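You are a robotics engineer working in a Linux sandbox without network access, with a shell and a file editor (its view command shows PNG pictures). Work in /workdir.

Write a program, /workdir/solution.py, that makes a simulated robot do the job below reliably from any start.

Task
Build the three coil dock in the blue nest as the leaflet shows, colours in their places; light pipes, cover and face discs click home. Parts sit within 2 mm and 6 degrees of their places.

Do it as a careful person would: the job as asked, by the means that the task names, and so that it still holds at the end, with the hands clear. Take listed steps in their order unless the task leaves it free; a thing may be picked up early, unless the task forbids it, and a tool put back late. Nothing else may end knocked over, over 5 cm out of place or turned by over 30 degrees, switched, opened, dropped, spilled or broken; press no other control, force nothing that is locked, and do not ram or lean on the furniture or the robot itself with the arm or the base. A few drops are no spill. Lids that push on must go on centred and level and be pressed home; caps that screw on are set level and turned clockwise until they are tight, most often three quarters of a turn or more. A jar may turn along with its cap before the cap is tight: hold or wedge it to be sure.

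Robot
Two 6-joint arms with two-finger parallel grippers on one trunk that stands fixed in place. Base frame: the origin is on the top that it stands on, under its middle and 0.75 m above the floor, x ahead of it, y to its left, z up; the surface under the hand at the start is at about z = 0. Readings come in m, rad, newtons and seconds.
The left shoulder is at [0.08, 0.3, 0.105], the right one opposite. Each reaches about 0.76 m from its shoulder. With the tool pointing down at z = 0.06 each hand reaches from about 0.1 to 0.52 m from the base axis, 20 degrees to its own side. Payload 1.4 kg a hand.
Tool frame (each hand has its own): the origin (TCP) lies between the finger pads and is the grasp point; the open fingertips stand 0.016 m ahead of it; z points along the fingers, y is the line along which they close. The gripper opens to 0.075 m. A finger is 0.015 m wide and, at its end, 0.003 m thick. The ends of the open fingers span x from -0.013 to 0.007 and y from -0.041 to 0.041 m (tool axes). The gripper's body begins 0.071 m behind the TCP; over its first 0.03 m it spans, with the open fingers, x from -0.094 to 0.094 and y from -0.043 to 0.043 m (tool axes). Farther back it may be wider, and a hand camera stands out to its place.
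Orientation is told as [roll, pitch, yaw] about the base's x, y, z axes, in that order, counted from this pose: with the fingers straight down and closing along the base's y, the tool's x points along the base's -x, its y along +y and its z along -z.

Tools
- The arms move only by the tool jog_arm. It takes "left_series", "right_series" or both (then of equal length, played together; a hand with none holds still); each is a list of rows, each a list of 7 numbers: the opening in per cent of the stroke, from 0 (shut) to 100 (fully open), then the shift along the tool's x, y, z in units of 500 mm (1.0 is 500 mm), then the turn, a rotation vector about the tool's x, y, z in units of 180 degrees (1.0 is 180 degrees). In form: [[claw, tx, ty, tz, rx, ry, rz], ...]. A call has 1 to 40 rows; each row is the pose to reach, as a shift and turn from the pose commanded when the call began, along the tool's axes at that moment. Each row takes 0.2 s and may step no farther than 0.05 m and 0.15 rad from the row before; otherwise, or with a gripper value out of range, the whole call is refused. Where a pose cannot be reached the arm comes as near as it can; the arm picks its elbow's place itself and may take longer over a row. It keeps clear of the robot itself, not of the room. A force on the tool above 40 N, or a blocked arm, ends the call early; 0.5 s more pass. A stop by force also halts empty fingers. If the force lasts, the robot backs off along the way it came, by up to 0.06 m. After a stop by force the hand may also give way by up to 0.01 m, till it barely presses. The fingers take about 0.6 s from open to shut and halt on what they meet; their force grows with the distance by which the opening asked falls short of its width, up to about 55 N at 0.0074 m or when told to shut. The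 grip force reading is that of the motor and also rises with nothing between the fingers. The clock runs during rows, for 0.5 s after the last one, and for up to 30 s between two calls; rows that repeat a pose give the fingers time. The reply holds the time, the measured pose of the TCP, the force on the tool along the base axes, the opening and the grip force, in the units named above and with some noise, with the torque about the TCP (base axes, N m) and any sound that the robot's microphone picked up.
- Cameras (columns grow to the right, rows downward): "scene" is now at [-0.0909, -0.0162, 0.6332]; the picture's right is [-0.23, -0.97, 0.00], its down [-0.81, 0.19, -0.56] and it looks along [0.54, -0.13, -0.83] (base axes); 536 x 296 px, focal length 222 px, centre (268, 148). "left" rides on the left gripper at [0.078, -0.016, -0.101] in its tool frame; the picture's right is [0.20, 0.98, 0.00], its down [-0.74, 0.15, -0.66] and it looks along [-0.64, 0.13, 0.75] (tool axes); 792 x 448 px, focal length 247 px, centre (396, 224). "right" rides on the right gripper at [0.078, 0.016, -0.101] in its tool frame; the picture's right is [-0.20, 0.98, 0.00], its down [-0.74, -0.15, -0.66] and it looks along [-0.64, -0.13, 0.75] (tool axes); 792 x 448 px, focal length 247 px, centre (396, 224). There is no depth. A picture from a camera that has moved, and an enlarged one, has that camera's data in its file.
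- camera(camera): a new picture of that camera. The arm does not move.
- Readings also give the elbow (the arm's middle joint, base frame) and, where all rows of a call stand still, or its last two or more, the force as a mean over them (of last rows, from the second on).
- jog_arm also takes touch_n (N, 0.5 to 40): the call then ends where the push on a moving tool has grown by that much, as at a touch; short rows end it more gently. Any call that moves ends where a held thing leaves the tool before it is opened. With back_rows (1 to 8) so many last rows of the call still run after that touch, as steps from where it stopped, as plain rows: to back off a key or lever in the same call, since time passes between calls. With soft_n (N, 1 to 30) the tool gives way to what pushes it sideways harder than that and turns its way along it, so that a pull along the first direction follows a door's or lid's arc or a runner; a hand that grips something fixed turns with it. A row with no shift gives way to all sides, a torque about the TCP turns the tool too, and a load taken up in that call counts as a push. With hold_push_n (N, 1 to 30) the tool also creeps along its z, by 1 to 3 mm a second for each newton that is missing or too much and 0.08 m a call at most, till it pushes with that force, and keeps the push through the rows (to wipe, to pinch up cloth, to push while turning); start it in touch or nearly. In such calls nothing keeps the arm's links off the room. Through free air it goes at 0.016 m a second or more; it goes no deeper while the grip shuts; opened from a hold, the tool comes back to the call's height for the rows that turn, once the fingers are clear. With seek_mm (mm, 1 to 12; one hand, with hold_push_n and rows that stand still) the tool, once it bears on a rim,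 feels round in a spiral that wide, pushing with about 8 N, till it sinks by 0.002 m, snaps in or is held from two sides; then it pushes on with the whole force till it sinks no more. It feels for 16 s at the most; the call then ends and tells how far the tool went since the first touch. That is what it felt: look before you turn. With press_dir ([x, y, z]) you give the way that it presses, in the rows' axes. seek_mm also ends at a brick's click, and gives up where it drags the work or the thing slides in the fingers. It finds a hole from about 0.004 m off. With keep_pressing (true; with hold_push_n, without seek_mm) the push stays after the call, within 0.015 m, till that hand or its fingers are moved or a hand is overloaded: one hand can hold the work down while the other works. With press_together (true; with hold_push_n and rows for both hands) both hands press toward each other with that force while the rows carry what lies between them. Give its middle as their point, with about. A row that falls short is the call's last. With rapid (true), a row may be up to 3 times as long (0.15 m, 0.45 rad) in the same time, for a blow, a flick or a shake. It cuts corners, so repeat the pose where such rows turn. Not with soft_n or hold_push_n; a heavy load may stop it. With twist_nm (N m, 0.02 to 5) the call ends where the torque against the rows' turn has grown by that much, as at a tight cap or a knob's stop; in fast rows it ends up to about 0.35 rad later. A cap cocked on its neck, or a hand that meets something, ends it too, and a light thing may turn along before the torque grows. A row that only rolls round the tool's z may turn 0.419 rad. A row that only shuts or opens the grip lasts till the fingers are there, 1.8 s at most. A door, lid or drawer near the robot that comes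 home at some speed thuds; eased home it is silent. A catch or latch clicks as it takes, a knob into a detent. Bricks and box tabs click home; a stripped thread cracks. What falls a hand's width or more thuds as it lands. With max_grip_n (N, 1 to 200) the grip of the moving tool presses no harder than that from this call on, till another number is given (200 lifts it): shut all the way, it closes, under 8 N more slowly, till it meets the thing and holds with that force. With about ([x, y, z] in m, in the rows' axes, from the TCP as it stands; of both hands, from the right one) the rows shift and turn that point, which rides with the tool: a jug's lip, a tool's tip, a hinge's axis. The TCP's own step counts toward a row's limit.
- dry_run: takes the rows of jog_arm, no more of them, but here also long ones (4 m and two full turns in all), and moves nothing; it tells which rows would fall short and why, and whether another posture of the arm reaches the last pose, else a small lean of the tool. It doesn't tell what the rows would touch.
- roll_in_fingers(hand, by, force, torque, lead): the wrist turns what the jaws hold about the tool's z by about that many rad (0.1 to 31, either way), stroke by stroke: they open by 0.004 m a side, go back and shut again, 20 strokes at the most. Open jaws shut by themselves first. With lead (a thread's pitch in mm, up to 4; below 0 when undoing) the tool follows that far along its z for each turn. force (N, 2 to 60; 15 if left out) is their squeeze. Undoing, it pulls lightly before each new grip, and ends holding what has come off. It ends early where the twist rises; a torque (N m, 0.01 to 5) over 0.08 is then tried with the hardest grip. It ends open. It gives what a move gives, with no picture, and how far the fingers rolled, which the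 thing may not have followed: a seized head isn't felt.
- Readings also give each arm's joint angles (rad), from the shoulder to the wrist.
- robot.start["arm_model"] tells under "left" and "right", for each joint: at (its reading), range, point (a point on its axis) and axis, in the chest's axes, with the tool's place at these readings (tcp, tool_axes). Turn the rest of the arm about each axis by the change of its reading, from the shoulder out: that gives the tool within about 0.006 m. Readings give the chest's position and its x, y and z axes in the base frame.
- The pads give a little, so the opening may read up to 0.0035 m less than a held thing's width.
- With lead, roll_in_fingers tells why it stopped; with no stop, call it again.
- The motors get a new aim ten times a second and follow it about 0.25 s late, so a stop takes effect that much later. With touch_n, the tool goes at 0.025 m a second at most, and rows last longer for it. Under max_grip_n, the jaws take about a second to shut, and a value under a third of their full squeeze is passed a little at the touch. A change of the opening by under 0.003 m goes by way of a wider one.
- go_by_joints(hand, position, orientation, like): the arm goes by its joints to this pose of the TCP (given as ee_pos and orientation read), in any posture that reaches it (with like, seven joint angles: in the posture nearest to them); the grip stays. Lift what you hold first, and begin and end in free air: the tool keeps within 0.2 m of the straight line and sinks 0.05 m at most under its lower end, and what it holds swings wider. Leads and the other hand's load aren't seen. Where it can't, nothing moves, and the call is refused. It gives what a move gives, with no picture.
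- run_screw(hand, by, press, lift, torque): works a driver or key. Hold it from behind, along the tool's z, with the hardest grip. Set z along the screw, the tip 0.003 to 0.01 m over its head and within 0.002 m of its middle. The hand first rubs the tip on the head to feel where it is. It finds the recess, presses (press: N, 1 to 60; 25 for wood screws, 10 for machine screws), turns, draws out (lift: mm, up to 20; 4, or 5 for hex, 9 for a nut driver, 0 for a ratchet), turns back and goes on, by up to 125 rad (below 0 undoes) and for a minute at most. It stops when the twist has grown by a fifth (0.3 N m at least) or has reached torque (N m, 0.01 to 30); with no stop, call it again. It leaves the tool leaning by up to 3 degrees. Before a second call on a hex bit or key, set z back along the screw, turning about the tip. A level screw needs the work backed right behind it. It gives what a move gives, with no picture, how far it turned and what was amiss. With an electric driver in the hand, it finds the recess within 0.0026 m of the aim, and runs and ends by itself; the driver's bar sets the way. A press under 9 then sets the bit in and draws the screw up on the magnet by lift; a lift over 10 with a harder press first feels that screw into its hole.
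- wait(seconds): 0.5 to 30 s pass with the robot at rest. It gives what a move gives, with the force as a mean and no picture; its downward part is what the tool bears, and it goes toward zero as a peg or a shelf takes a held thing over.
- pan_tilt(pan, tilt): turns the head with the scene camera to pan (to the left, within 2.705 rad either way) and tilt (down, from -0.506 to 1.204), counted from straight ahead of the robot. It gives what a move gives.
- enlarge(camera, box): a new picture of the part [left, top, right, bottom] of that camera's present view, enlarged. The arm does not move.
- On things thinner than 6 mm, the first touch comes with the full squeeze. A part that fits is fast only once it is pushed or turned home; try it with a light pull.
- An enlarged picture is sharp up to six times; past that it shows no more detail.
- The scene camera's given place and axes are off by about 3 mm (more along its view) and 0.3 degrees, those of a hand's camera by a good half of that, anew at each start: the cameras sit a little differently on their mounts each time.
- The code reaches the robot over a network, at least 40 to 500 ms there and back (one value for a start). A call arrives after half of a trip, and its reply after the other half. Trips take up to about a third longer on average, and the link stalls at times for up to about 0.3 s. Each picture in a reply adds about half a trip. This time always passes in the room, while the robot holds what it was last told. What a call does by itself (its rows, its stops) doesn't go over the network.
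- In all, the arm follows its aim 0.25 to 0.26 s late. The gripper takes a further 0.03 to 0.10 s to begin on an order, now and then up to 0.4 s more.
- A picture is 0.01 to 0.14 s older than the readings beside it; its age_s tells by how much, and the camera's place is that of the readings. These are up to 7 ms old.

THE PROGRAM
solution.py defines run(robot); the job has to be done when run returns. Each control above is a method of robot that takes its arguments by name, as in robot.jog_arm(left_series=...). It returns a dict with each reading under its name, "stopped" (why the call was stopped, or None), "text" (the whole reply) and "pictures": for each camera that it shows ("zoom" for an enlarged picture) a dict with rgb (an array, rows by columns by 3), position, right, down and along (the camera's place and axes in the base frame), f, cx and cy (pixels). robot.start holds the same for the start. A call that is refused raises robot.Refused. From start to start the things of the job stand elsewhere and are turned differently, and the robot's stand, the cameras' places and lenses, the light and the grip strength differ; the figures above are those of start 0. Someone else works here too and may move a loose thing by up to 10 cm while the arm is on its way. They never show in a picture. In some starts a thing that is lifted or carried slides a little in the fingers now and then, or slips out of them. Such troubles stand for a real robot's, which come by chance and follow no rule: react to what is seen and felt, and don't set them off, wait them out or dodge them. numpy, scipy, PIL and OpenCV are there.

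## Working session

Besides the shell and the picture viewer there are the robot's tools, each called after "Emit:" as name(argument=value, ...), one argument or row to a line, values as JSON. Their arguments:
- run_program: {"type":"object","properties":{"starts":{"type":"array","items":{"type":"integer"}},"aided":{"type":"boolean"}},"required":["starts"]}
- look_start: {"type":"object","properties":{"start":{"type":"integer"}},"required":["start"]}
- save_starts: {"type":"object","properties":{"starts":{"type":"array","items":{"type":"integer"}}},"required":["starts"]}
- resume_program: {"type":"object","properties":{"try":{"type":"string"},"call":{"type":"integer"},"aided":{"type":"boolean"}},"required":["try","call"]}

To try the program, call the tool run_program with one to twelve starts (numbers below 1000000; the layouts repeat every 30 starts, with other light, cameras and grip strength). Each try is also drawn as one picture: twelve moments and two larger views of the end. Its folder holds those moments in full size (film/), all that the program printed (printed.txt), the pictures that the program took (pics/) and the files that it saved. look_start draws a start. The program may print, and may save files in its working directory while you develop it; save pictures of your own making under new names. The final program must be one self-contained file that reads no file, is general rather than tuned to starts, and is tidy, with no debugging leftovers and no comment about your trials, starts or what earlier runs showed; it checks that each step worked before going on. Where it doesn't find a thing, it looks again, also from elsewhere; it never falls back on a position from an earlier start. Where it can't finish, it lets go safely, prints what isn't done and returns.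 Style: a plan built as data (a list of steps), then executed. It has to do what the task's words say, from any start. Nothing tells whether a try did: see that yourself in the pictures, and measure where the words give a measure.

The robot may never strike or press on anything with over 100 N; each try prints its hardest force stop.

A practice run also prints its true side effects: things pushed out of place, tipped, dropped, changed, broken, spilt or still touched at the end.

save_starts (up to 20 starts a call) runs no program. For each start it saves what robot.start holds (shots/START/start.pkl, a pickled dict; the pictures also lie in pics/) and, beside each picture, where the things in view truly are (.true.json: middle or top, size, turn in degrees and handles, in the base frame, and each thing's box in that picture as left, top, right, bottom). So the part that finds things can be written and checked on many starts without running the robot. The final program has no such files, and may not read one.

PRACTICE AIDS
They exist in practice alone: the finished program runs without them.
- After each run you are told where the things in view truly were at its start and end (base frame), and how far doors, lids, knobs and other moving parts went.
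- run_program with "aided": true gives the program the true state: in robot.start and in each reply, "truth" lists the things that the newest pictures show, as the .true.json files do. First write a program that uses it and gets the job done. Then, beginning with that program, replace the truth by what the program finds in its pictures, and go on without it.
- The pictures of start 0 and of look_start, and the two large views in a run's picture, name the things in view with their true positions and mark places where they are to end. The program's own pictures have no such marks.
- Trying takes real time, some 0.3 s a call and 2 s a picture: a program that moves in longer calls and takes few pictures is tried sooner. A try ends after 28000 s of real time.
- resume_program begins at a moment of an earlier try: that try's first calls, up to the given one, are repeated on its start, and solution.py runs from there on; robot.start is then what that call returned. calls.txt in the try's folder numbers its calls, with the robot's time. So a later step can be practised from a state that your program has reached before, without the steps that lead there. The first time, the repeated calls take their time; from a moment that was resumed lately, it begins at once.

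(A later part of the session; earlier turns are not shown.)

```bash
cd /workdir && cat src/60_room.py
```

```text
# ---------------------------------------------------------------- keeping clear of things

SPARE, CLUTTER = 5 * MM, 28 * MM
PITCHES = np.radians([0, 8, -8, 15, -15, 22, -22, 28, 34, -30])
PARKED = np.array([0.0, -0.7, 1.55, 0.6, np.pi / 2, 1.4])
PAD = np.array([(x, 0, z) for x in np.linspace(-10.5, 5, 32) for z in np.linspace(-6, 16.5, 46)])
FINGER_BALLS = np.array([(x, y, z, radius) for z, y, radius, xs in (
    (14.8, 1.5, 1.7, (-9, -5, -1, 3.5)), (10, 2, 2.4, (-10, -5.5, -1, 4)), (3, 2.5, 3.5, (-13, -5, 3)),
    (-6, 3, 4.5, (-19, -9, 2)), (-16, 4.5, 6, (-24, -12, 1)), (-30, 7.5, 9, (-32, -17, -2)),
    (-50, 12, 14, (-42, -24, -6))) for x in xs])
BODY_BALLS = np.array([(x, y, -88, 24) for x in (-72, -44, -14) for y in (-34, 0, 34)]
                      + [(-44, 0, -125, 36), (-44, 0, -166, 40), (15, 0, -122, 14), (45, 0, -112, 18)])


Carry = namedtuple("Carry", "cost thing arm grip grasp source target")


def above(frame, height):
    return frame @ level(0, 0, height)


def hover_of(thing, grip):
    """How far above its grasp the hand first stops to look at a part."""
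    return (thing.kind.size[2] - grip.tips + 22) * MM


def grasp_pose(grip, yaw, pitch):
    """The tool's pose in a part's frame, leaning about the line along which the fingers close."""
    rotation = turn_y(-pitch) @ TOOL_DOWN
    pad = PAD @ rotation.T
    rise = grip.tips - pad[:, 2].min()
    touching = (pad[:, 2] + rise <= grip.top) & (pad[:, 2] + rise >= 0)
    return level(grip.x * MM, 0, 0, yaw) @ pose(rotation, np.r_[-pad[touching, 0].mean(), 0, rise] * MM)


def hand_balls(arm, opening):
    """Balls (x, y, z, radius) that fill the hand, in the tool's frame: the fingers come first."""
    finger = FINGER_BALLS * MM + (0, opening / 2, 0, 0)
    return np.vstack([finger, finger * (1, -1, 1, 1), BODY_BALLS * MM, np.r_[arm.mount[:3, 3], 18 * MM]])


def part_balls(kind, where):
    """Points on the underside and the top of a part."""
    length, width, height = np.array(kind.size) * MM
    xs, ys = np.linspace(-length, length, 3 + int(length / 0.012)), np.linspace(-width, width, 3)
    points = [(x, y, z) for x in xs for y in ys for z in (0, height)]
    return np.c_[apply(where, points), np.zeros(len(points))]


def placed_balls(where, balls):
    return np.c_[apply(where, balls[:, :3]), balls[:, 3]]


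def arm_balls(hand, joints):
    """The tool's pose, and balls that fill the upper arm (the first five), forearm and wrist."""
    tool, axes, points = linkage(hand, joints)
    shares = np.linspace(0, 1, 5)[:, None]
    middles = np.vstack([points[1] + shares * (points[2] - points[1]),
                         points[2] + shares[1:] * (points[3] - points[2]),
                         points[4] + 0.045 * SIDE[hand] * axes[4]])
    return tool, np.c_[middles, [0.042] * 4 + [0.06] + [0.045] * 4 + [0.04]]


def ball_gap(a, b):
    return (np.linalg.norm(a[:, None, :3] - b[:, :3], axis=2) - a[:, 3:] - b[:, 3]).min()


def robot_stand():
    s = Shape()
    s.drum(0, 0, 60, 0, 40)
    s.drum(0, 0, 25, 0, 700)
    for y in (-300, 300):
        s.drum(60, y, 42, 0, 90)
        s.box(15, 95, y - 102, y + 102, 0, 5)
    return s


class Room:
    """Plans grasps and ways that keep an arm, and what it holds, clear of everything else."""

    def __init__(self, arms, things):
        self.arms, self.things = arms, things
        self.fixtures, self.spurned = [(robot_stand(), np.eye(4))], []

    def fence(self, low, high):
        """Keeps the arms over the bench: there may be walls beside it and machines behind it."""
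        s, (_, right), (far, left) = Shape(), low / MM, high / MM
        s.box(far - 20, 2000, -2000, 2000, 0, 2000)
        s.box(-2000, 2000, -2000, right - 70, 0, 2000)
        s.box(-2000, 2000, left + 70, 2000, 0, 2000)
        self.fixtures[1:] = [(s, np.eye(4))]

    def gaps(self, balls, ignore=(), ground=0.0):
        """How far each ball stays from the ground and from all that is known to lie on the bench."""
        gap = balls[:, 2] - ground
        lying = [(t.shape, t.pose) for t in self.things if not t.holder and t not in ignore]
        for shape, where in self.fixtures + lying:
            local = apply(inverse(where), balls[:, :3])
            outside = np.maximum(shape.bounds[0] - local, local - shape.bounds[1]).max(1)
            near = outside < balls[:, 3] + 0.04
            if near.any():
                gap[near] = np.minimum(gap[near], shape.distances(local[near]))
        return gap - balls[:, 3]

    def body_gap(self, arm, path, carried, ignore=(), ground=0.0):
        """The least gap of the arm's links and of balls that its tool carries, along a path."""
        least, moving = np.inf, []
        for joints in path:
            tool, links = arm_balls(arm.name, joints)
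            balls = placed_balls(tool, carried)
            least = min(least, ball_gap(balls, links[:5]))
            moving += [balls, links[3:]]
        moving = np.vstack(moving)
        for other in self.arms:
            if other is not arm:
                least = min(least, ball_gap(moving, arm_balls(other.name, PARKED)[1]))
        return min(least, self.gaps(moving, ignore, ground).min())

    @staticmethod
    def reach(arm, tool, margin=0.04):
        """Joint angles for a tool pose, if it is well within reach."""
        joints = joints_for(arm.name, tool)
        if joints is None or joints[2] < FOREARM_BEND + 8 * margin:
            return None
        if np.linalg.norm(apply(tool, -WRIST_TO_TOOL)[:2] - column(arm.name)[:2]) < 0.05:
            return None
        motors = joints - arm.errors[0]
        return joints if (np.minimum(motors - JOINT_LOW, JOINT_HIGH - motors) > margin).all() else None

    def raised(self, arm, joints, height, outward):
        """The arm with its tool so much higher and farther out, leaning outward if it must. Or None."""
        tool, axes, _ = linkage(arm.name, joints)
        position = tool[:3, 3] + height * UP + outward * np.cross(axes[1], UP)
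        for lean in np.arange(0, 0.9, 0.05):
            if (found := self.reach(arm, pose(turn(-lean * axes[1]) @ tool[:3, :3], position), 0.02)) is not None:
                return found
        return None

    def way(self, arm, goal):
        """Corners of a way to the goal's joint angles: up, over, and down. None if there is no way."""
        start, carried = arm.joints, hand_balls(arm, arm.opening)
        if arm.held:
            carried = np.vstack([hand_balls(arm, arm.read("gripper_width")),
                                 part_balls(arm.held.kind, arm.held.pose)])

        def gap(a, b, ground=CLUTTER):
            count = 2 + int(np.abs(b - a).max() / 0.04)
            return self.body_gap(arm, np.linspace(a, b, count), carried, ground=ground)

        def lifts(joints):
            """Higher and higher postures near these joint angles that come no nearer to anything."""
            found, least = [joints], min(gap(joints, joints, 0) - 2 * MM, 10 * MM)
            for height in (0.02, 0.04, 0.07, 0.11):
                higher = (self.raised(arm, joints, height, slant * height) for slant in (0, 0.5, 1, 2, -0.5))
                found.append(next((up for up in higher if up is not None and gap(joints, up, 0) > least), found[-1]))
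            return found

        ups, downs, random = lifts(start), lifts(goal), np.random.default_rng(0)
        for margin in (15 * MM, 7 * MM, 2 * MM):
            starts = [i for i, up in enumerate(ups) if gap(up, up) > margin]
            ends = [j for j, down in enumerate(downs) if gap(down, down) > margin]
            pairs = sorted(itertools.product(starts, ends), key=sum)
            for i, j in pairs:
                if gap(ups[i], downs[j]) > margin:
                    return [ups[i], downs[j], goal]
            for trial in range(150 if pairs else 0):
                i, j = pairs[random.integers(len(pairs))]
                legs = [ups[i], *self.detour(arm, ups[i], downs[j], random, 0.3 + trial / 100), downs[j]]
                if all(leg is not None for leg in legs) and all(gap(a, b) > margin for a, b in zip(legs, legs[1:])):
                    return legs + [goal]
        return None

    def detour(self, arm, start, goal, random, boldness):
        """Two postures between start and goal, higher up, and mostly drawn in toward the arm's column."""
        outward, rise = random.uniform(-0.2, 0.08) * boldness, random.uniform(0, 0.1) * boldness
        for share in np.sort(random.uniform(-0.2, 1.2, 2).clip(0, 1)):
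            joints = start + share * (goal - start)
            joints[5] = start[5] + random.uniform(-0.3, 1.3) * (goal[5] - start[5])
            yield self.raised(arm, joints, rise, outward)

    def lookout(self, arm, point):
        """A tool pose from which the hand's camera sees a point well, or None."""
        options = []
        for yaw, pitch, distance, aside in itertools.product(np.arange(0, WHOLE, 15 * DEG), np.arange(-0.4, 0.7, 0.2),
                                                             (0.27, 0.33, 0.4), (0, -0.6, 0.6)):
            tool = pose(turn_z(yaw) @ turn_y(-pitch) @ TOOL_DOWN)
            ray = np.array([aside, -0.37, 1])
            tool[:3, 3] = point - apply(tool @ arm.mount, distance * ray / np.linalg.norm(ray))
            if (joints := self.reach(arm, tool, 0.08)) is not None:
                options.append((abs(pitch) + 4 * distance + abs(aside) + 0.4 * abs(joints[5]), joints))
        for _, joints in sorted(options, key=lambda option: option[0]):
            tool, links = arm_balls(arm.name, joints)
            if (not Balls(links[:9]).hides(point[None], apply(tool, arm.mount[:3, 3]))[0]
                    and self.body_gap(arm, [joints], hand_balls(arm, STROKE)) > 0.025):
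                return tool
        return None

    def stance_cost(self, arm, thing, frame, grip, grasp, rise):
        """How awkward it is to have the hand at a part in that frame, and up to rise above it.

        A stance that was spurned, since something went wrong in it, costs more.
        """
        tools = [above(frame, height) @ grasp for height in (0, rise / 3, rise)]
        path = [self.reach(arm, tool) for tool in tools[::2]]
        if path[0] is None or path[1] is None:
            return np.inf
        fingers, body = np.split(hand_balls(arm, grip.width * MM + 2 * SPARE), [2 * len(FINGER_BALLS)])
        finger_gap = self.gaps(np.vstack([placed_balls(tool, fingers) for tool in tools]), [thing]).min()
        body_gap = min(self.body_gap(arm, path, body, [thing]),
                       (thing.shape.distances(apply(grasp, body[:, :3])) - body[:, 3]).min())
        if finger_gap < -0.5 * MM or body_gap < 4 * MM:
            return np.inf
        slack = np.minimum(path - JOINT_LOW, JOINT_HIGH - path).min()
        stretch = min(path[0][2], path[1][2]) - FOREARM_BEND
        return (2 * np.exp(-finger_gap / (2 * MM)) + 2 * np.exp(-body_gap / (10 * MM))
                + 0.5 * np.exp(-slack / 0.08) + 3 * np.exp(-stretch / 0.3) + 0.05 * abs(path[0][5])
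                + sum(np.abs(step_between(tools[0], tool) / (0.5, 0.5, 0.5, 0.03, 0.02, 0.07)).max() < 1
                      for tool in self.spurned))

    def carry(self, thing, source, target, rise):
        """The handiest way for one arm to take a part from one frame to another, or None."""
        best = None
        for pitch, grip, arm in itertools.product(PITCHES, thing.kind.grips, self.arms):
            base = grip.push + 2.5 * (pitch / 0.5) ** 2
            if best and base >= best.cost:
                continue
            yaws = np.arange(0, WHOLE - 0.01, grip.period or 15 * DEG)
            grasps = [grasp_pose(grip, yaw, pitch) for yaw in yaws]
            takes = [self.stance_cost(arm, thing, source, grip, g, hover_of(thing, grip)) for g in grasps]
            if min(takes) == np.inf:
                continue
            puts = [self.stance_cost(arm, thing, target, grip, g, rise) for g in grasps]
            for i, j in itertools.product(range(len(yaws)), repeat=2):
                cost, period = base + takes[i] + puts[j], thing.kind.period
                alike = not period or abs(wrapped(yaws[j] - yaws[i], period)) < 0.01
                if alike and cost < (best.cost if best else np.inf):
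                    best = Carry(cost, thing, arm, grip, grasps[i], source,
                                 target @ level(0, 0, 0, yaws[j] - yaws[i]))
        return best
```

```bash
cd /workdir && cat src/70_scene.py
```

```text
# ---------------------------------------------------------------- finding and following the things

BENCH_POINTS = lattice(np.arange(0, 0.73, 0.02), np.arange(-0.8, 0.81, 0.02), [0])
HEAD_VIEWS = (0.62, 0.98), (-0.62, 0.98)
HAND_VIEWS = np.vstack([lattice([0.13], (-0.42, 0.42), [0]),
                        lattice((0.2, 0.45), (0, -0.22, 0.22, -0.44, 0.44, -0.66, 0.66), [0])])
SURE, FAIR, LIKELY = 0.84, 0.76, 0.62
DOCK_HEIGHTS = 12, 24, 36
END_FOR_END = level(4 * MM, 0, 0, np.pi)
PUSHED = spread_of(1 * DEG, 6 * DEG, 8 * MM, 2 * MM)


def fit_noise(shape, view):
    """How far a fit may be off although it lies on the edges."""
    ray = view[:3, :3].T @ view[:3, 3]
    angle = 0.25 * MM / shape.span()
    noise = spread_of(angle + 0.05 * DEG, angle, 0.1 * MM, 0.1 * MM)
    noise[3:, 3:] += np.outer(ray, ray) * (0.6 * angle + 0.002) ** 2
    return noise


def first_doubt(kind, where, eye, astray):
    """How far a thing may be from where its colours put it; one that is astray may lean on others."""
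    tilt, height = {FLOOR: (8, 7), LEAFLET: (1.5, 4), NEST: (0.1, 0.3)}.get(
        kind, (4, 4) if astray else (1.5, 5) if kind.shelf else (0.3, 0.4))
    yaw = 2.5 if kind.period == WHOLE else 12 if kind.period or kind is SINK else 0.1
    spread = spread_of(tilt * DEG, yaw * DEG, (12 if kind is LEAFLET else 2.5) * MM, 0)
    spread[1, 1] = min(spread[1, 1], (3 * DEG) ** 2) if kind.size[0] > 100 else spread[1, 1]
    ray = apply(inverse(where), eye)
    spread[3:, 3:] += np.outer(ray, ray) * (height * MM / ray[2]) ** 2
    return spread


class Scene:
    """Knows what lies where, and takes the cameras to where they can see it."""

    def __init__(self, robot):
        self.link, self.belief = Link(robot), Belief()
        self.head = Head(self.link, self.belief)
        self.arms = [Arm(self.link, self.belief, hand) for hand in HANDS]
        self.things, self.hints, self.bare, self.astray = [], [], None, set()
        self.room = Room(self.arms, self.things)
        self.wanted = Counter([NEST, LEAFLET] + [step.kind for step in PLAN])

    @property
    def dock(self):
        return self.all_of(NEST)[0]

    def all_of(self, kind):
        return [thing for thing in self.things if thing.kind is kind]

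    def on_dock(self, place):
        return (np.abs(apply(inverse(self.dock.pose), place[:3, 3])[:2]) < (0.15, 0.045)).all()

    def missing(self):
        return self.wanted - Counter(thing.kind for thing in self.things)

    def forget(self, thing):
        self.things.remove(thing)
        self.belief.forget(thing)

    def lose(self, thing):
        """A thing is not where it was thought to be: it is to be sought, round there first."""
        self.hints.append((1.0, thing.kind, thing.place[:3, 3] * (1, 1, 0)))
        self.astray.add(thing.kind)
        if thing.holder:
            thing.holder.held = None
        self.forget(thing)

    # ---- moving

    def go(self, arm, tool):
        """Takes an arm through free air to a pose; the other arm makes room first."""
        for other in self.arms:
            if other is not arm:
                self.park(other)
        joints = joints_for(arm.name, tool)
        way = None if joints is None else self.room.way(arm, joints)
        if way is None:
            self.room.spurned.append(tool)
            raise Trouble(f"the {arm.name} arm has no free way")
        arm.travel(way)

    def park(self, arm):
        if np.abs(arm.joints - PARKED).max() > 0.1:
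            way = self.room.way(arm, PARKED)
            if way is None:
                raise Trouble(f"the {arm.name} arm has no free way back")
            arm.travel(way)

    def find_bearings(self, arm):
        """A first look at the nest tells the arm how far its readings are off."""
        if not arm.oriented:
            points = apply(self.dock.pose, lattice((0, -0.08, 0.08), [0], [0]))
            tool = next((tool for point in points if (tool := self.room.lookout(arm, point)) is not None), None)
            if tool is not None:
                self.go(arm, tool)
            if tool is None or not self.sight(arm, [arm.picture()], self.dock):
                raise Trouble(f"the {arm.name} hand does not see the nest")
            arm.oriented = True

    def watch(self, point):
        """Takes the nearer hand that can do so to where it sees a point. Gives that arm, or None."""
        for arm in sorted(self.arms, key=lambda arm: np.linalg.norm(column(arm.name) - point)):
            if (tool := self.room.lookout(arm, point)) is not None:
                self.find_bearings(arm)
                self.go(arm, tool)
                return arm
        return None

    # ---- looking

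    def blinds(self, eye):
        """The parts of the robot that may stand in the eye's way, as (shape, pose) pairs."""
        balls, fingers = [], []
        for arm in self.arms:
            links = arm_balls(arm.name, arm.joints)[1]
            balls += [links[:9] * (1, 1, 1, 0.8), np.r_[column(arm.name) / (1, 1, 2), 0.04]]
            if arm is eye:
                fingers = [(finger_solids(arm.read("gripper_width") / 2 / MM), arm.tool)]
            else:
                balls += [links[9:], placed_balls(arm.tool, hand_balls(arm, STROKE))]
        return [(Balls(np.vstack(balls)), np.eye(4))] + fingers

    def fitter(self, eye, pictures, thing):
        """A fitter that knows what may stand between the eye and the thing."""
        camera = eye.camera
        solids = [(t.shape, t.place) for t in self.things if t is not thing] + self.blinds(eye)
        points = apply(thing.place, np.vstack(thing.shape.edges)[::3, :3])
        blinds = [(shape, inverse(camera) @ where) for shape, where in solids if shape.hides(
            apply(inverse(where), points), apply(inverse(where), camera[:3, 3]), 8 * MM).any()]
        return Fitter(pictures, thing.shape, blinds)

    def expect(self, eye, thing):
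        """Where the eye should see a thing, the errors that bear on that, and their spread."""
        view = inverse(eye.camera) @ thing.place
        terms = [(thing, np.eye(6))] + ([] if thing.holder else [(eye, eye.pull(thing.place))])
        return view, terms, self.belief.spread_of(terms) + fit_noise(thing.shape, view)

    def sight(self, eye, pictures, thing, doubt=None, least=0.55):
        """Fits a thing where it is expected, or else within the doubt, and learns from the fit."""
        view, terms, spread = self.expect(eye, thing)
        fitter = self.fitter(eye, pictures, thing)
        fit = fitter.locate(view, spread)
        if doubt is not None and fit.support < 0.85:
            wider = fitter.locate(view, spread + doubt)
            if wider.support > max(fit.support + 0.1, 0.72) and wider.count >= 15:
                self.belief.loosen(thing, doubt)
                fit, spread = wider, spread + doubt
        if fit.support < least or fit.count < 15:
            return None
        self.belief.learn(terms, spread, fit)
        return fit

    def look(self, arm, thing, margin, doubt=None, least=0.55):
        """Fits a thing in a picture with so much room round it; failing that, in a wider one."""
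        for room in (margin, 2 * margin + 5 * MM):
            picture = arm.picture(apply(thing.place, thing.shape.corners(room)))
            if fit := self.sight(arm, [picture], thing, doubt, least):
                return fit
        return None

    def right_way_round(self, arm, thing):
        """Whether a long part fits a picture better as it is thought to lie than end for end."""
        view, _, spread = self.expect(arm, thing)
        fitter = self.fitter(arm, [arm.picture(apply(thing.pose, thing.shape.corners(5 * MM)))], thing)
        fits = [fitter.locate(view @ ends, spread + PUSHED / 25) for ends in (np.eye(4), END_FOR_END)]
        return np.argmax([fit.count * (fit.support - 0.6) for fit in fits]) == 0

    # ---- searching

    def vacant(self, eye, kind, where):
        """Whether a thing could lie there, with no known thing in its place or in front of it."""
        middle, camera = where[:3, 3] + kind.size[2] * MM * UP, eye.camera[:3, 3]
        for thing in self.things:
            spot, origin = apply(inverse(thing.place), [middle, camera])
            reach = np.maximum(np.array(thing.kind.size[:2]) + 4, 25) * MM
            beneath = thing.kind is not LEAFLET and (np.abs(spot[:2]) < reach).all()
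            if thing.shape.hides(spot[None], origin, 3 * MM)[0] or beneath and thing.kind is not NEST:
                return False
        return True

    def places(self, eye, chart, kind):
        """Where the colours suggest a thing; one that is astray may also lie on the bench or the dock."""
        heights = {kind.shelf} | ({0, *DOCK_HEIGHTS} if kind in self.astray else set())
        for height in heights:
            places = (where for where in chart.search(kind.looks, kind.period, height * MM)
                      if self.vacant(eye, kind, where) and (height not in DOCK_HEIGHTS or self.on_dock(where)))
            yield from itertools.islice(places, 3 if kind.size[0] > 100 else 8)

    def try_out(self, eye, pictures, kind, where):
        """How well the outline of a thing of that kind fits near there, and how much of it shows."""
        thing = Thing(kind, where)
        self.belief.renew(thing, first_doubt(kind, where, eye.camera[:3, 3], kind in self.astray))
        view, _, spread = self.expect(eye, thing)
        self.belief.forget(thing)
        fit = self.fitter(eye, pictures, thing).locate(view, spread)
        shown = fit.count / len(kind.shape.samples(inverse(fit.pose)[:3, 3]))
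        return fit.support - (0.2 if kind is LEAFLET else 0.4) * max(0.0, 0.85 - shown)

    def admit(self, eye, pictures, kind, where):
        thing = Thing(kind, where)
        slide = np.diag([0, 0, 1, 1, 1, 0]) @ -eye.pull(where)
        self.belief.renew(thing, first_doubt(kind, where, eye.camera[:3, 3], kind in self.astray), [(eye, slide)])
        self.things.append(thing)
        if not self.sight(eye, pictures, thing, least=FAIR if kind.grips else LIKELY):
            self.forget(thing)

    def scan(self, eye, points):
        """Looks round the points for missing things, big ones first.

        What the head sees doubtfully, or at an unknown height, becomes a hint for the hands.
        """
        pictures = eye.tiles(points)
        if self.all_of(NEST):
            self.sight(eye, pictures, self.dock, least=0.7)
        chart = Chart(pictures, eye.camera)
        for kinds in ([NEST, LEAFLET], [FLOOR, BOARD, COVER], [k for k in self.wanted if k.size[0] < 100]):
            trials = [(self.try_out(eye, pictures, kind, where), kind, where)
                      for kind in filter(self.missing().get, kinds) for where in self.places(eye, chart, kind)]
            for merit, kind, where in sorted(trials, key=lambda trial: -trial[0]):
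                if merit > LIKELY and self.missing()[kind] and self.vacant(eye, kind, where):
                    if eye is self.head and kind.grips and (merit < SURE or kind in self.astray):
                        self.hints.append((merit, kind, where[:3, 3]))
                    elif merit > FAIR or not kind.grips:
                        self.admit(eye, pictures, kind, where)
        return chart

    def follow_hints(self, hints):
        visited = []
        for _, kind, point in hints:
            wanted = self.missing()[kind] if kind else self.missing()
            if wanted and all(np.linalg.norm(point - other) > 0.06 for other in visited):
                visited.append(point)
                if arm := self.watch(point):
                    self.scan(arm, BENCH_POINTS[np.linalg.norm(BENCH_POINTS - point, axis=1) < 0.19])

    def survey(self):
        """Seeks what is missing: round where it was lost, with the head, and with the hands again."""
        hints, self.hints = self.hints[::-1], []
        self.follow_hints(hints)
        if not self.missing():
            return
        for arm in self.arms:
            self.park(arm)
        self.bare, nudge = False, np.random.default_rng(self.link.calls).uniform(-0.04, 0.04, 2)
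        for view in HEAD_VIEWS:
            self.head.turn_to(*(view + nudge))
            self.bare = self.bare | self.scan(self.head, BENCH_POINTS).mask(Paint.BENCH)
        if not (self.all_of(NEST) and self.all_of(LEAFLET)):
            raise Trouble("the nest and its leaflet are not found")
        if len(self.room.fixtures) == 1:
            self.room.fence(*Chart.extent(self.bare))
        hints, self.hints = sorted(self.hints, key=lambda hint: -hint[0]), []
        self.follow_hints(hints + [(0, None, point) for point in HAND_VIEWS])

    def free_spots(self, kind, near):
        """Poses on bare bench with room for a part and the fingers, those near a point first."""
        length, width = np.array(kind.size[:2]) + 22
        footprint = lattice(np.linspace(-length, length, int(length / 4)), np.linspace(-width, width, 9), [4]) * MM
        yaws = np.arange(0, kind.period or 0.1, 30 * DEG)
        spots = lattice(np.arange(0.12, 0.5, 0.04), np.arange(-0.4, 0.41, 0.04), yaws)
        for x, y, yaw in spots[np.argsort(np.linalg.norm(spots[:, :2] - near[:2], axis=1), kind="stable")]:
            points = apply(level(x, y, 0, yaw), footprint)
            if (self.bare[Chart.cells(*points.T[:2])].mean() > 0.93
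                    and self.room.gaps(np.c_[points, np.zeros(len(points))]).min() > 0):
                yield level(x, y, 0, yaw)
```

```bash
cd /workdir && cat src/80_work.py
```

```text
# ---------------------------------------------------------------- the work

ATTEMPTS = 6
PUSHES = 3, 5, 7, 9
FLUSH = 1.5 * MM
SEATED = spread_of(0.7 * DEG, 0.7 * DEG, 0.4 * MM, 0.7 * MM)
UNSEATED = spread_of(6 * DEG, 3 * DEG, 2 * MM, 4 * MM)
SLID = np.diag(np.square([1 * DEG, 7 * DEG, 3 * DEG, 3 * MM, 0.5 * MM, 3 * MM]))


def misfit(kind, seat, place):
    """How far a part is from its seat at its worst end: sideways, and in height."""
    step = step_between(twin(seat, place, kind.period), place)
    length, width = np.array(kind.size[:2]) * MM
    return (np.linalg.norm(step[3:5]) + abs(step[2]) * length,
            abs(step[5]) + np.hypot(step[0] * width, step[1] * length))


class Builder(Scene):
    """Carries out the steps of the plan."""

    def __init__(self, robot):
        super().__init__(robot)
        self.clicking = []

    @property
    def all_clicked(self):
        """Whether every clicking part up to the present step has been heard to go home and stay."""
        return self.link.clicks >= len(self.clicking)

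    # ---- taking and leaving a part

    def see_held(self, arm, pictures=None):
        """Finds out how the part lies in the fingers; it may have slid."""
        thing = arm.held
        carry = carry_steps(thing.pose)
        doubt = carry @ SLID @ carry.T
        if not (pictures and self.sight(arm, pictures, thing, doubt)
                or self.look(arm, thing, 4 * MM, doubt) or self.look(arm, thing, 12 * MM, 5 * doubt)):
            raise Trouble(f"the {thing.kind.name} is not seen in the fingers")

    def approach(self, carry):
        """Brings the open hand over a part and looks. Tells whether it lies as the plan had it."""
        arm, thing, kind = carry.arm, carry.thing, carry.thing.kind
        self.find_bearings(arm)
        arm.opening = min(STROKE, carry.grip.width * MM + 2 * SPARE + 0.02)
        height = hover_of(thing, carry.grip)
        tool = above(carry.source, height) @ carry.grasp
        self.go(arm, tool)
        if not self.look(arm, thing, 15 * MM, PUSHED, least=0.7):
            self.lose(thing)
            raise Trouble(f"the {kind.name} is not where it was seen")
        if kind in (BOARD, COVER) and not self.right_way_round(arm, thing):
            thing.pose = thing.pose @ END_FOR_END
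            self.belief.renew(thing, PUSHED / 9)
        off = step_between(carry.source, twin(thing.pose, carry.source, kind.period))
        return np.abs(off[:3]).max() < 4 * DEG and np.abs(off[3:]).max() < 12 * MM

    def take(self, carry):
        arm, grip, thing, kind = carry.arm, carry.grip, carry.thing, carry.thing.kind
        hover, opening = hover_of(thing, grip), min(STROKE, grip.width * MM + 2 * SPARE)

        def tool_at(height):
            return above(twin(thing.pose, carry.source, kind.period), height) @ carry.grasp

        arm.opening = opening
        for height, margin in ((hover - 17 * MM, 5 * MM), (1.5 * MM if grip.push else 0, 3 * MM)):
            arm.line(tool_at(height), 5 * MM)
            if not self.look(arm, thing, margin):
                self.lose(thing)
                raise Trouble(f"the {kind.name} has moved")
        for tolerance in (1 * MM, 1.5 * MM, 1.5 * MM):
            if np.linalg.norm((arm.tool - tool_at(0))[:3, 3]) > tolerance and not grip.push:
                arm.line(tool_at(0))
        if grip.push:
            arm.line(tool_at(0), free=False, push=grip.push)
        if (arm.tool - tool_at(0))[2, 3] > 2.5 * MM:
            raise Trouble(f"the fingers do not get down beside the {kind.name}")
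        arm.set_opening(0, max_grip_n=kind.squeeze)
        if not arm.closed_on(grip):
            arm.set_opening(opening)
            self.belief.loosen(thing, PUSHED / 4)
            raise Trouble(f"the fingers did not close on the {kind.name}")
        self.attach(arm, thing, grip)
        arm.rise(hover)
        self.see_held(arm)

    def attach(self, arm, thing, grip):
        """The part now rides with the tool, centred and squared by the fingers."""
        terms = [(thing, np.eye(6)), (arm, arm.pull(thing.pose))]
        held = inverse(arm.tool) @ thing.pose
        middle = (grip.x * MM, 0, (max(grip.tips, 0) + grip.top) / 2 * MM)
        held[1, 3] -= apply(held, middle)[1]
        thing.pose, thing.holder, arm.held, arm.grip = held, arm, thing, grip
        self.belief.renew(thing, spread_of(1 * DEG, 1.5 * DEG, 0.6 * MM, 0.4 * MM), terms)

    def let_go(self, arm):
        """Opens the fingers a little and lifts them over the part."""
        thing, place = arm.held, arm.held.place
        self.belief.renew(thing, spread_of(1 * DEG, 1 * DEG, 1 * MM, 1 * MM),
                          [(thing, np.eye(6)), (arm, -arm.pull(place))])
        thing.pose, thing.holder, arm.held = place, None, None
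        arm.set_opening(arm.grip.width * MM + 8 * MM)
        arm.rise(hover_of(thing, arm.grip) - 6 * MM)

    def set_down(self, arm, tool):
        """Stands the part on the bench, about where it would be with the tool in that pose."""
        thing, height = arm.held, 20 * MM

        def tool_at(rise):
            place = tool @ thing.pose
            return level(*place[:2, 3], rise, yaw_of(place)) @ inverse(thing.pose)

        self.go(arm, tool_at(height))
        self.see_held(arm)
        arm.line(tool_at(0), 3 * MM, free=False, push=4)
        self.let_go(arm)

    def set_aside(self, arm):
        """Stands the part on a free spot of the bench that the arm can reach as it holds it."""
        thing, grasp = arm.held, inverse(arm.held.pose)
        for spot in self.free_spots(thing.kind, thing.place[:3, 3]):
            frames = [spot @ level(0, 0, 0, yaw) for yaw in np.arange(0, WHOLE, thing.kind.period or 15 * DEG)]
            costs = [self.room.stance_cost(arm, thing, above(frame, max(0, 1 - arm.grip.tips) * MM), arm.grip,
                                           grasp, 25 * MM) for frame in frames]
            if min(costs) < 4:
                return self.set_down(arm, frames[np.argmin(costs)] @ grasp)
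        raise Trouble(f"there is no room to put the {thing.kind.name} down")

    # ---- bringing a part to its seat

    def seat_of(self, step):
        return self.dock.pose @ level(step.x * MM, 0, (NEST_TOP + step.z) * MM)

    def clearance(self, step):
        """How high over its seat a part is clear of its guides and of the dock."""
        over_all = self.dock.shape.bounds[1, 2] - (NEST_TOP + step.z) * MM
        return max(step.kind.entry * MM, over_all if step.kind.size[0] > 100 else 0)

    def relay(self, thing, target, rise):
        """A carry to a spot on the bench from which a part can be brought on to the target."""
        options, tried = [], []
        for spot in self.free_spots(thing.kind, 0.6 * target[:3, 3] + 0.4 * thing.pose[:3, 3]):
            if any(np.abs(step_between(spot, other) / np.repeat([0.4, 0.06], 3)).max() < 1 for other in tried):
                continue
            tried.append(spot)
            first = self.room.carry(thing, thing.pose, spot, 25 * MM)
            onward = first and self.room.carry(thing, spot, target, rise)
            if onward:
                options.append((first.cost + onward.cost, first))
            if len(options) > 2 or len(tried) > 40:
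                break
        return min(options, key=lambda option: option[0])[1] if options else None

    def fetch(self, step):
        """Takes up a part for the step, by way of the bench if no arm can do the whole way."""
        kind, target = step.kind, above(self.seat_of(step), step.kind.drop * MM)
        rise = self.clearance(step) + 14 * MM
        if self.missing()[kind]:
            self.survey()
        things = [thing for thing in self.all_of(kind) if self.on_dock(thing.pose)] or self.all_of(kind)
        for _ in range(5):
            direct = list(filter(None, (self.room.carry(thing, thing.pose, target, rise) for thing in things)))
            carry = (min(direct, key=lambda carry: carry.cost) if direct else
                     next(filter(None, (self.relay(thing, target, rise) for thing in things)), None))
            if carry is None:
                raise Trouble(f"no {kind.name} is found that an arm can bring")
            things = [carry.thing]
            if self.approach(carry):
                self.take(carry)
                if direct:
                    return carry
                self.set_down(carry.arm, carry.target @ carry.grasp)
        raise Trouble(f"the {kind.name} does not lie still")

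    # ---- seating a part

    def see_dock(self, arm):
        """One picture of the dock, and of the part in the hand, to learn where the dock is."""
        length = np.linspace(-0.155, 0.155, 32)
        points = apply(self.dock.pose, [(x, y, 0.015) for x in length for y in (-0.045, 0.045)])
        local = apply(inverse(arm.camera), points)
        shown = (local[:, 2] > 0.05) & (np.abs(local[:, :2]) < local[:, 2:] * (0.95, 0.55)).all(1)
        hidden = arm.held and arm.held.kind.size[0] > 100
        for _ in range(2):
            pictures = [arm.picture(None if hidden else np.vstack([points[shown], arm.tool[:3, 3]]))]
            if self.sight(arm, pictures, self.dock):
                return pictures
        raise Trouble("the dock is not seen clearly")

    def insert(self, step, carry):
        """Lines the part up over its seat and lowers it in. Tells whether it went all the way."""
        arm, thing, kind = carry.arm, carry.thing, step.kind
        clear, drop = self.clearance(step), kind.drop * MM

        def seat():
            return twin(self.seat_of(step), carry.target @ carry.grasp @ thing.pose, kind.period)

        def tool_at(height):
            return above(seat(), height) @ inverse(thing.pose)

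        def look():
            self.see_held(arm, self.see_dock(arm))
            return misfit(kind, seat(), thing.place)

        if thing.place[2, 3] > seat()[2, 3] + clear + 8 * MM or not self.on_dock(thing.place):
            if kind is COVER:
                self.peep(arm, tool_at(clear + 14 * MM))
            self.go(arm, tool_at(clear + 14 * MM))
            look()
        arm.line(tool_at(clear + 4 * MM), 4 * MM)
        for turn_of in range(5):
            if look()[0] < 0.6 * MM + 0.002 * kind.size[0] * MM and (turn_of or clear <= kind.entry * MM):
                break
            arm.line(tool_at((kind.entry + 3) * MM), 4 * MM)
        depth, clicks = max(drop, (kind.entry - 5) * MM), self.link.clicks
        arm.line(tool_at(depth), 2 * MM, free=False)
        if depth > drop + 3 * MM and look()[1] > depth + 2.5 * MM:
            return False
        for push in PUSHES if kind.spots else [0 if drop else 3]:
            if self.link.clicks <= clicks:
                arm.line(tool_at(drop), 3 * MM, free=False, push=push)
        return self.link.clicks > clicks or look()[1] < drop + (4 if kind.spots else 2.2) * MM

    def peep(self, arm, tool):
        """Stops beside the dock on the way in, while the part in the hand does not yet hide it."""
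        for side in sorted((-1, 1), key=lambda side: side * tool[:3, 1] @ self.dock.pose[:3, 1] * SIDE[arm.name]):
            beside = shifted(tool, side * 0.06 * self.dock.pose[:3, 1])
            if self.room.reach(arm, beside) is not None:
                self.go(arm, beside)
                self.see_dock(arm)
                return

    def press(self, step, x):
        """Presses lightly with the shut fingers on a spot of a part in the dock, until it clicks."""
        kind, seat = step.kind, self.seat_of(step)
        thing = next((thing for thing in self.all_of(kind) if self.on_dock(thing.pose)), Thing(kind, seat))
        grip, options = Grip(0, kind.size[2], kind.size[2] + 0.5, x), []
        for arm, pitch, yaw in itertools.product(self.arms, PITCHES[:7], np.arange(0, WHOLE, 30 * DEG)):
            grasp = grasp_pose(grip, yaw, pitch)
            options.append((self.room.stance_cost(arm, thing, seat, grip, grasp, 25 * MM) + 5 * pitch ** 2
                            + 0.5 * np.linalg.norm(arm.tool[:3, 3] - seat[:3, 3]), arm, grasp))
        cost, arm, grasp = min(options, key=lambda option: option[0])
        if cost < np.inf:
            self.find_bearings(arm)
            arm.opening = 0
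            self.go(arm, above(seat, 15 * MM) @ grasp)
            self.see_dock(arm)
            arm.line(above(self.seat_of(step), 4 * MM) @ grasp, 4 * MM)
            for push in PUSHES:
                if not self.all_clicked:
                    arm.line(self.seat_of(step) @ grasp, 2 * MM, free=False, push=push)
            arm.rise(25 * MM)

    def secure(self, step, thing):
        """While a click is owing, presses on the clicking parts, the newest first."""
        for earlier in 2 * self.clicking[::-1]:
            for x in earlier.kind.spots:
                if not self.all_clicked:
                    self.press(earlier, x)
        if not self.all_clicked:
            arm = self.watch(thing.pose[:3, 3])
            if step.kind.spots and not (arm and self.check(arm, step, thing) < FLUSH):
                raise Trouble(f"the {step.kind.name} has not clicked home")
            print(f"A click was not heard with the {step.kind.name}, though all was pressed again.")
            self.link.clicks = len(self.clicking)

    def check(self, arm, step, thing, least=0.55):
        """Makes sure by eye that the part lies in its seat. Gives how high it stands."""
        kind = thing.kind
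        thing.pose = twin(self.seat_of(step), thing.pose, kind.period)
        self.belief.renew(thing, SEATED, [(self.dock, carry_steps(inverse(self.dock.pose) @ thing.pose))])
        self.see_dock(arm)
        if not self.look(arm, thing, 5 * MM, UNSEATED, least):
            self.lose(thing)
            raise Trouble(f"the {kind.name} is not seen in its place")
        aside, high = misfit(kind, self.seat_of(step), thing.pose)
        if not (kind.spots and self.all_clicked) and (aside > 2 * MM or high > (4 if kind.spots else 3) * MM):
            raise Trouble(f"the {kind.name} does not sit right")
        return high

    def review(self, step):
        """After trouble at the dock: the part, if a fresh look finds it in its seat after all."""
        kind, seat = step.kind, self.seat_of(step)
        things = [thing for thing in self.all_of(kind) if misfit(kind, seat, thing.pose)[0] < 0.02]
        lost = any(k is kind and np.linalg.norm(point - seat[:3, 3]) < 0.08 for _, k, point in self.hints)
        if not (things or lost) or not (arm := self.watch(seat[:3, 3])):
            return None
        if not things:
            things = [Thing(kind, seat)]
            self.things += things
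        try:
            high = self.check(arm, step, things[0], FAIR)
        except Trouble:
            return None
        return things[0] if high < FLUSH or self.all_clicked else None

    def place(self, step):
        carry = self.fetch(step)
        if not any(self.insert(step, carry) for _ in range(4)):
            raise Trouble(f"the {step.kind.name} does not go in")
        self.let_go(carry.arm)
        self.check(carry.arm, step, carry.thing)
        return carry.thing

    def fit(self, step):
        """Does one step of the plan. The part then counts as a piece of the dock."""
        self.clicking = [earlier for earlier in PLAN[:PLAN.index(step) + 1] if earlier.kind.spots]
        thing = self.review(step) or self.place(step)
        for arm in self.arms:
            if (lacking := self.dock.shape.bounds[1, 2] + 0.025 - arm.tool[2, 3]) > 0:
                arm.rise(lacking)
        self.secure(step, thing)
        self.forget(thing)
        self.wanted[step.kind] -= 1
        self.dock.shape.add(thing.shape, step.x, NEST_TOP + step.z, edges=step.kind is not SINK)

    # ---- going through the plan

    def recover(self):
        """After some trouble, gets both hands clear and empty."""
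        for arm in self.arms:
            if arm.held and not (arm.set_opening(0) and arm.closed_on(arm.grip)):
                self.lose(arm.held)
            if arm.tool[2, 3] < 0.12:
                self.room.spurned.append(arm.tool)
                arm.rise(30 * MM)
            if arm.held:
                self.set_aside(arm)

    def persist(self, job, *arguments):
        """Does a job, beginning it again after any trouble."""
        for attempt in range(ATTEMPTS):
            try:
                if attempt:
                    self.recover()
                return job(*arguments)
            except Trouble as trouble:
                print(f"Trouble: {trouble}.")
        raise Trouble(f"gave up after {ATTEMPTS} attempts")

    def prepare(self):
        for arm in self.arms:
            if not arm.calibrated and not arm.calibrate():
                raise Trouble(f"the {arm.name} hand's camera does not see its fingers")
        self.survey()
        self.dock.shape = nest_shape()

    def withdraw(self):
        self.recover()
        for arm in self.arms:
            self.park(arm)


def run(robot):
    builder, done = Builder(robot), 0
    try:
        builder.persist(builder.prepare)
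        for step in PLAN:
            builder.persist(builder.fit, step)
            done += 1
    except Trouble as trouble:
        print(f"Stopped: {trouble}.")
    try:
        builder.persist(builder.withdraw)
    except Trouble:
        print("The hands could not be withdrawn.")
    left = ", ".join(step.kind.name for step in PLAN[done:])
    print(f"Not fitted: {left}." if left else "The dock is built.")
```

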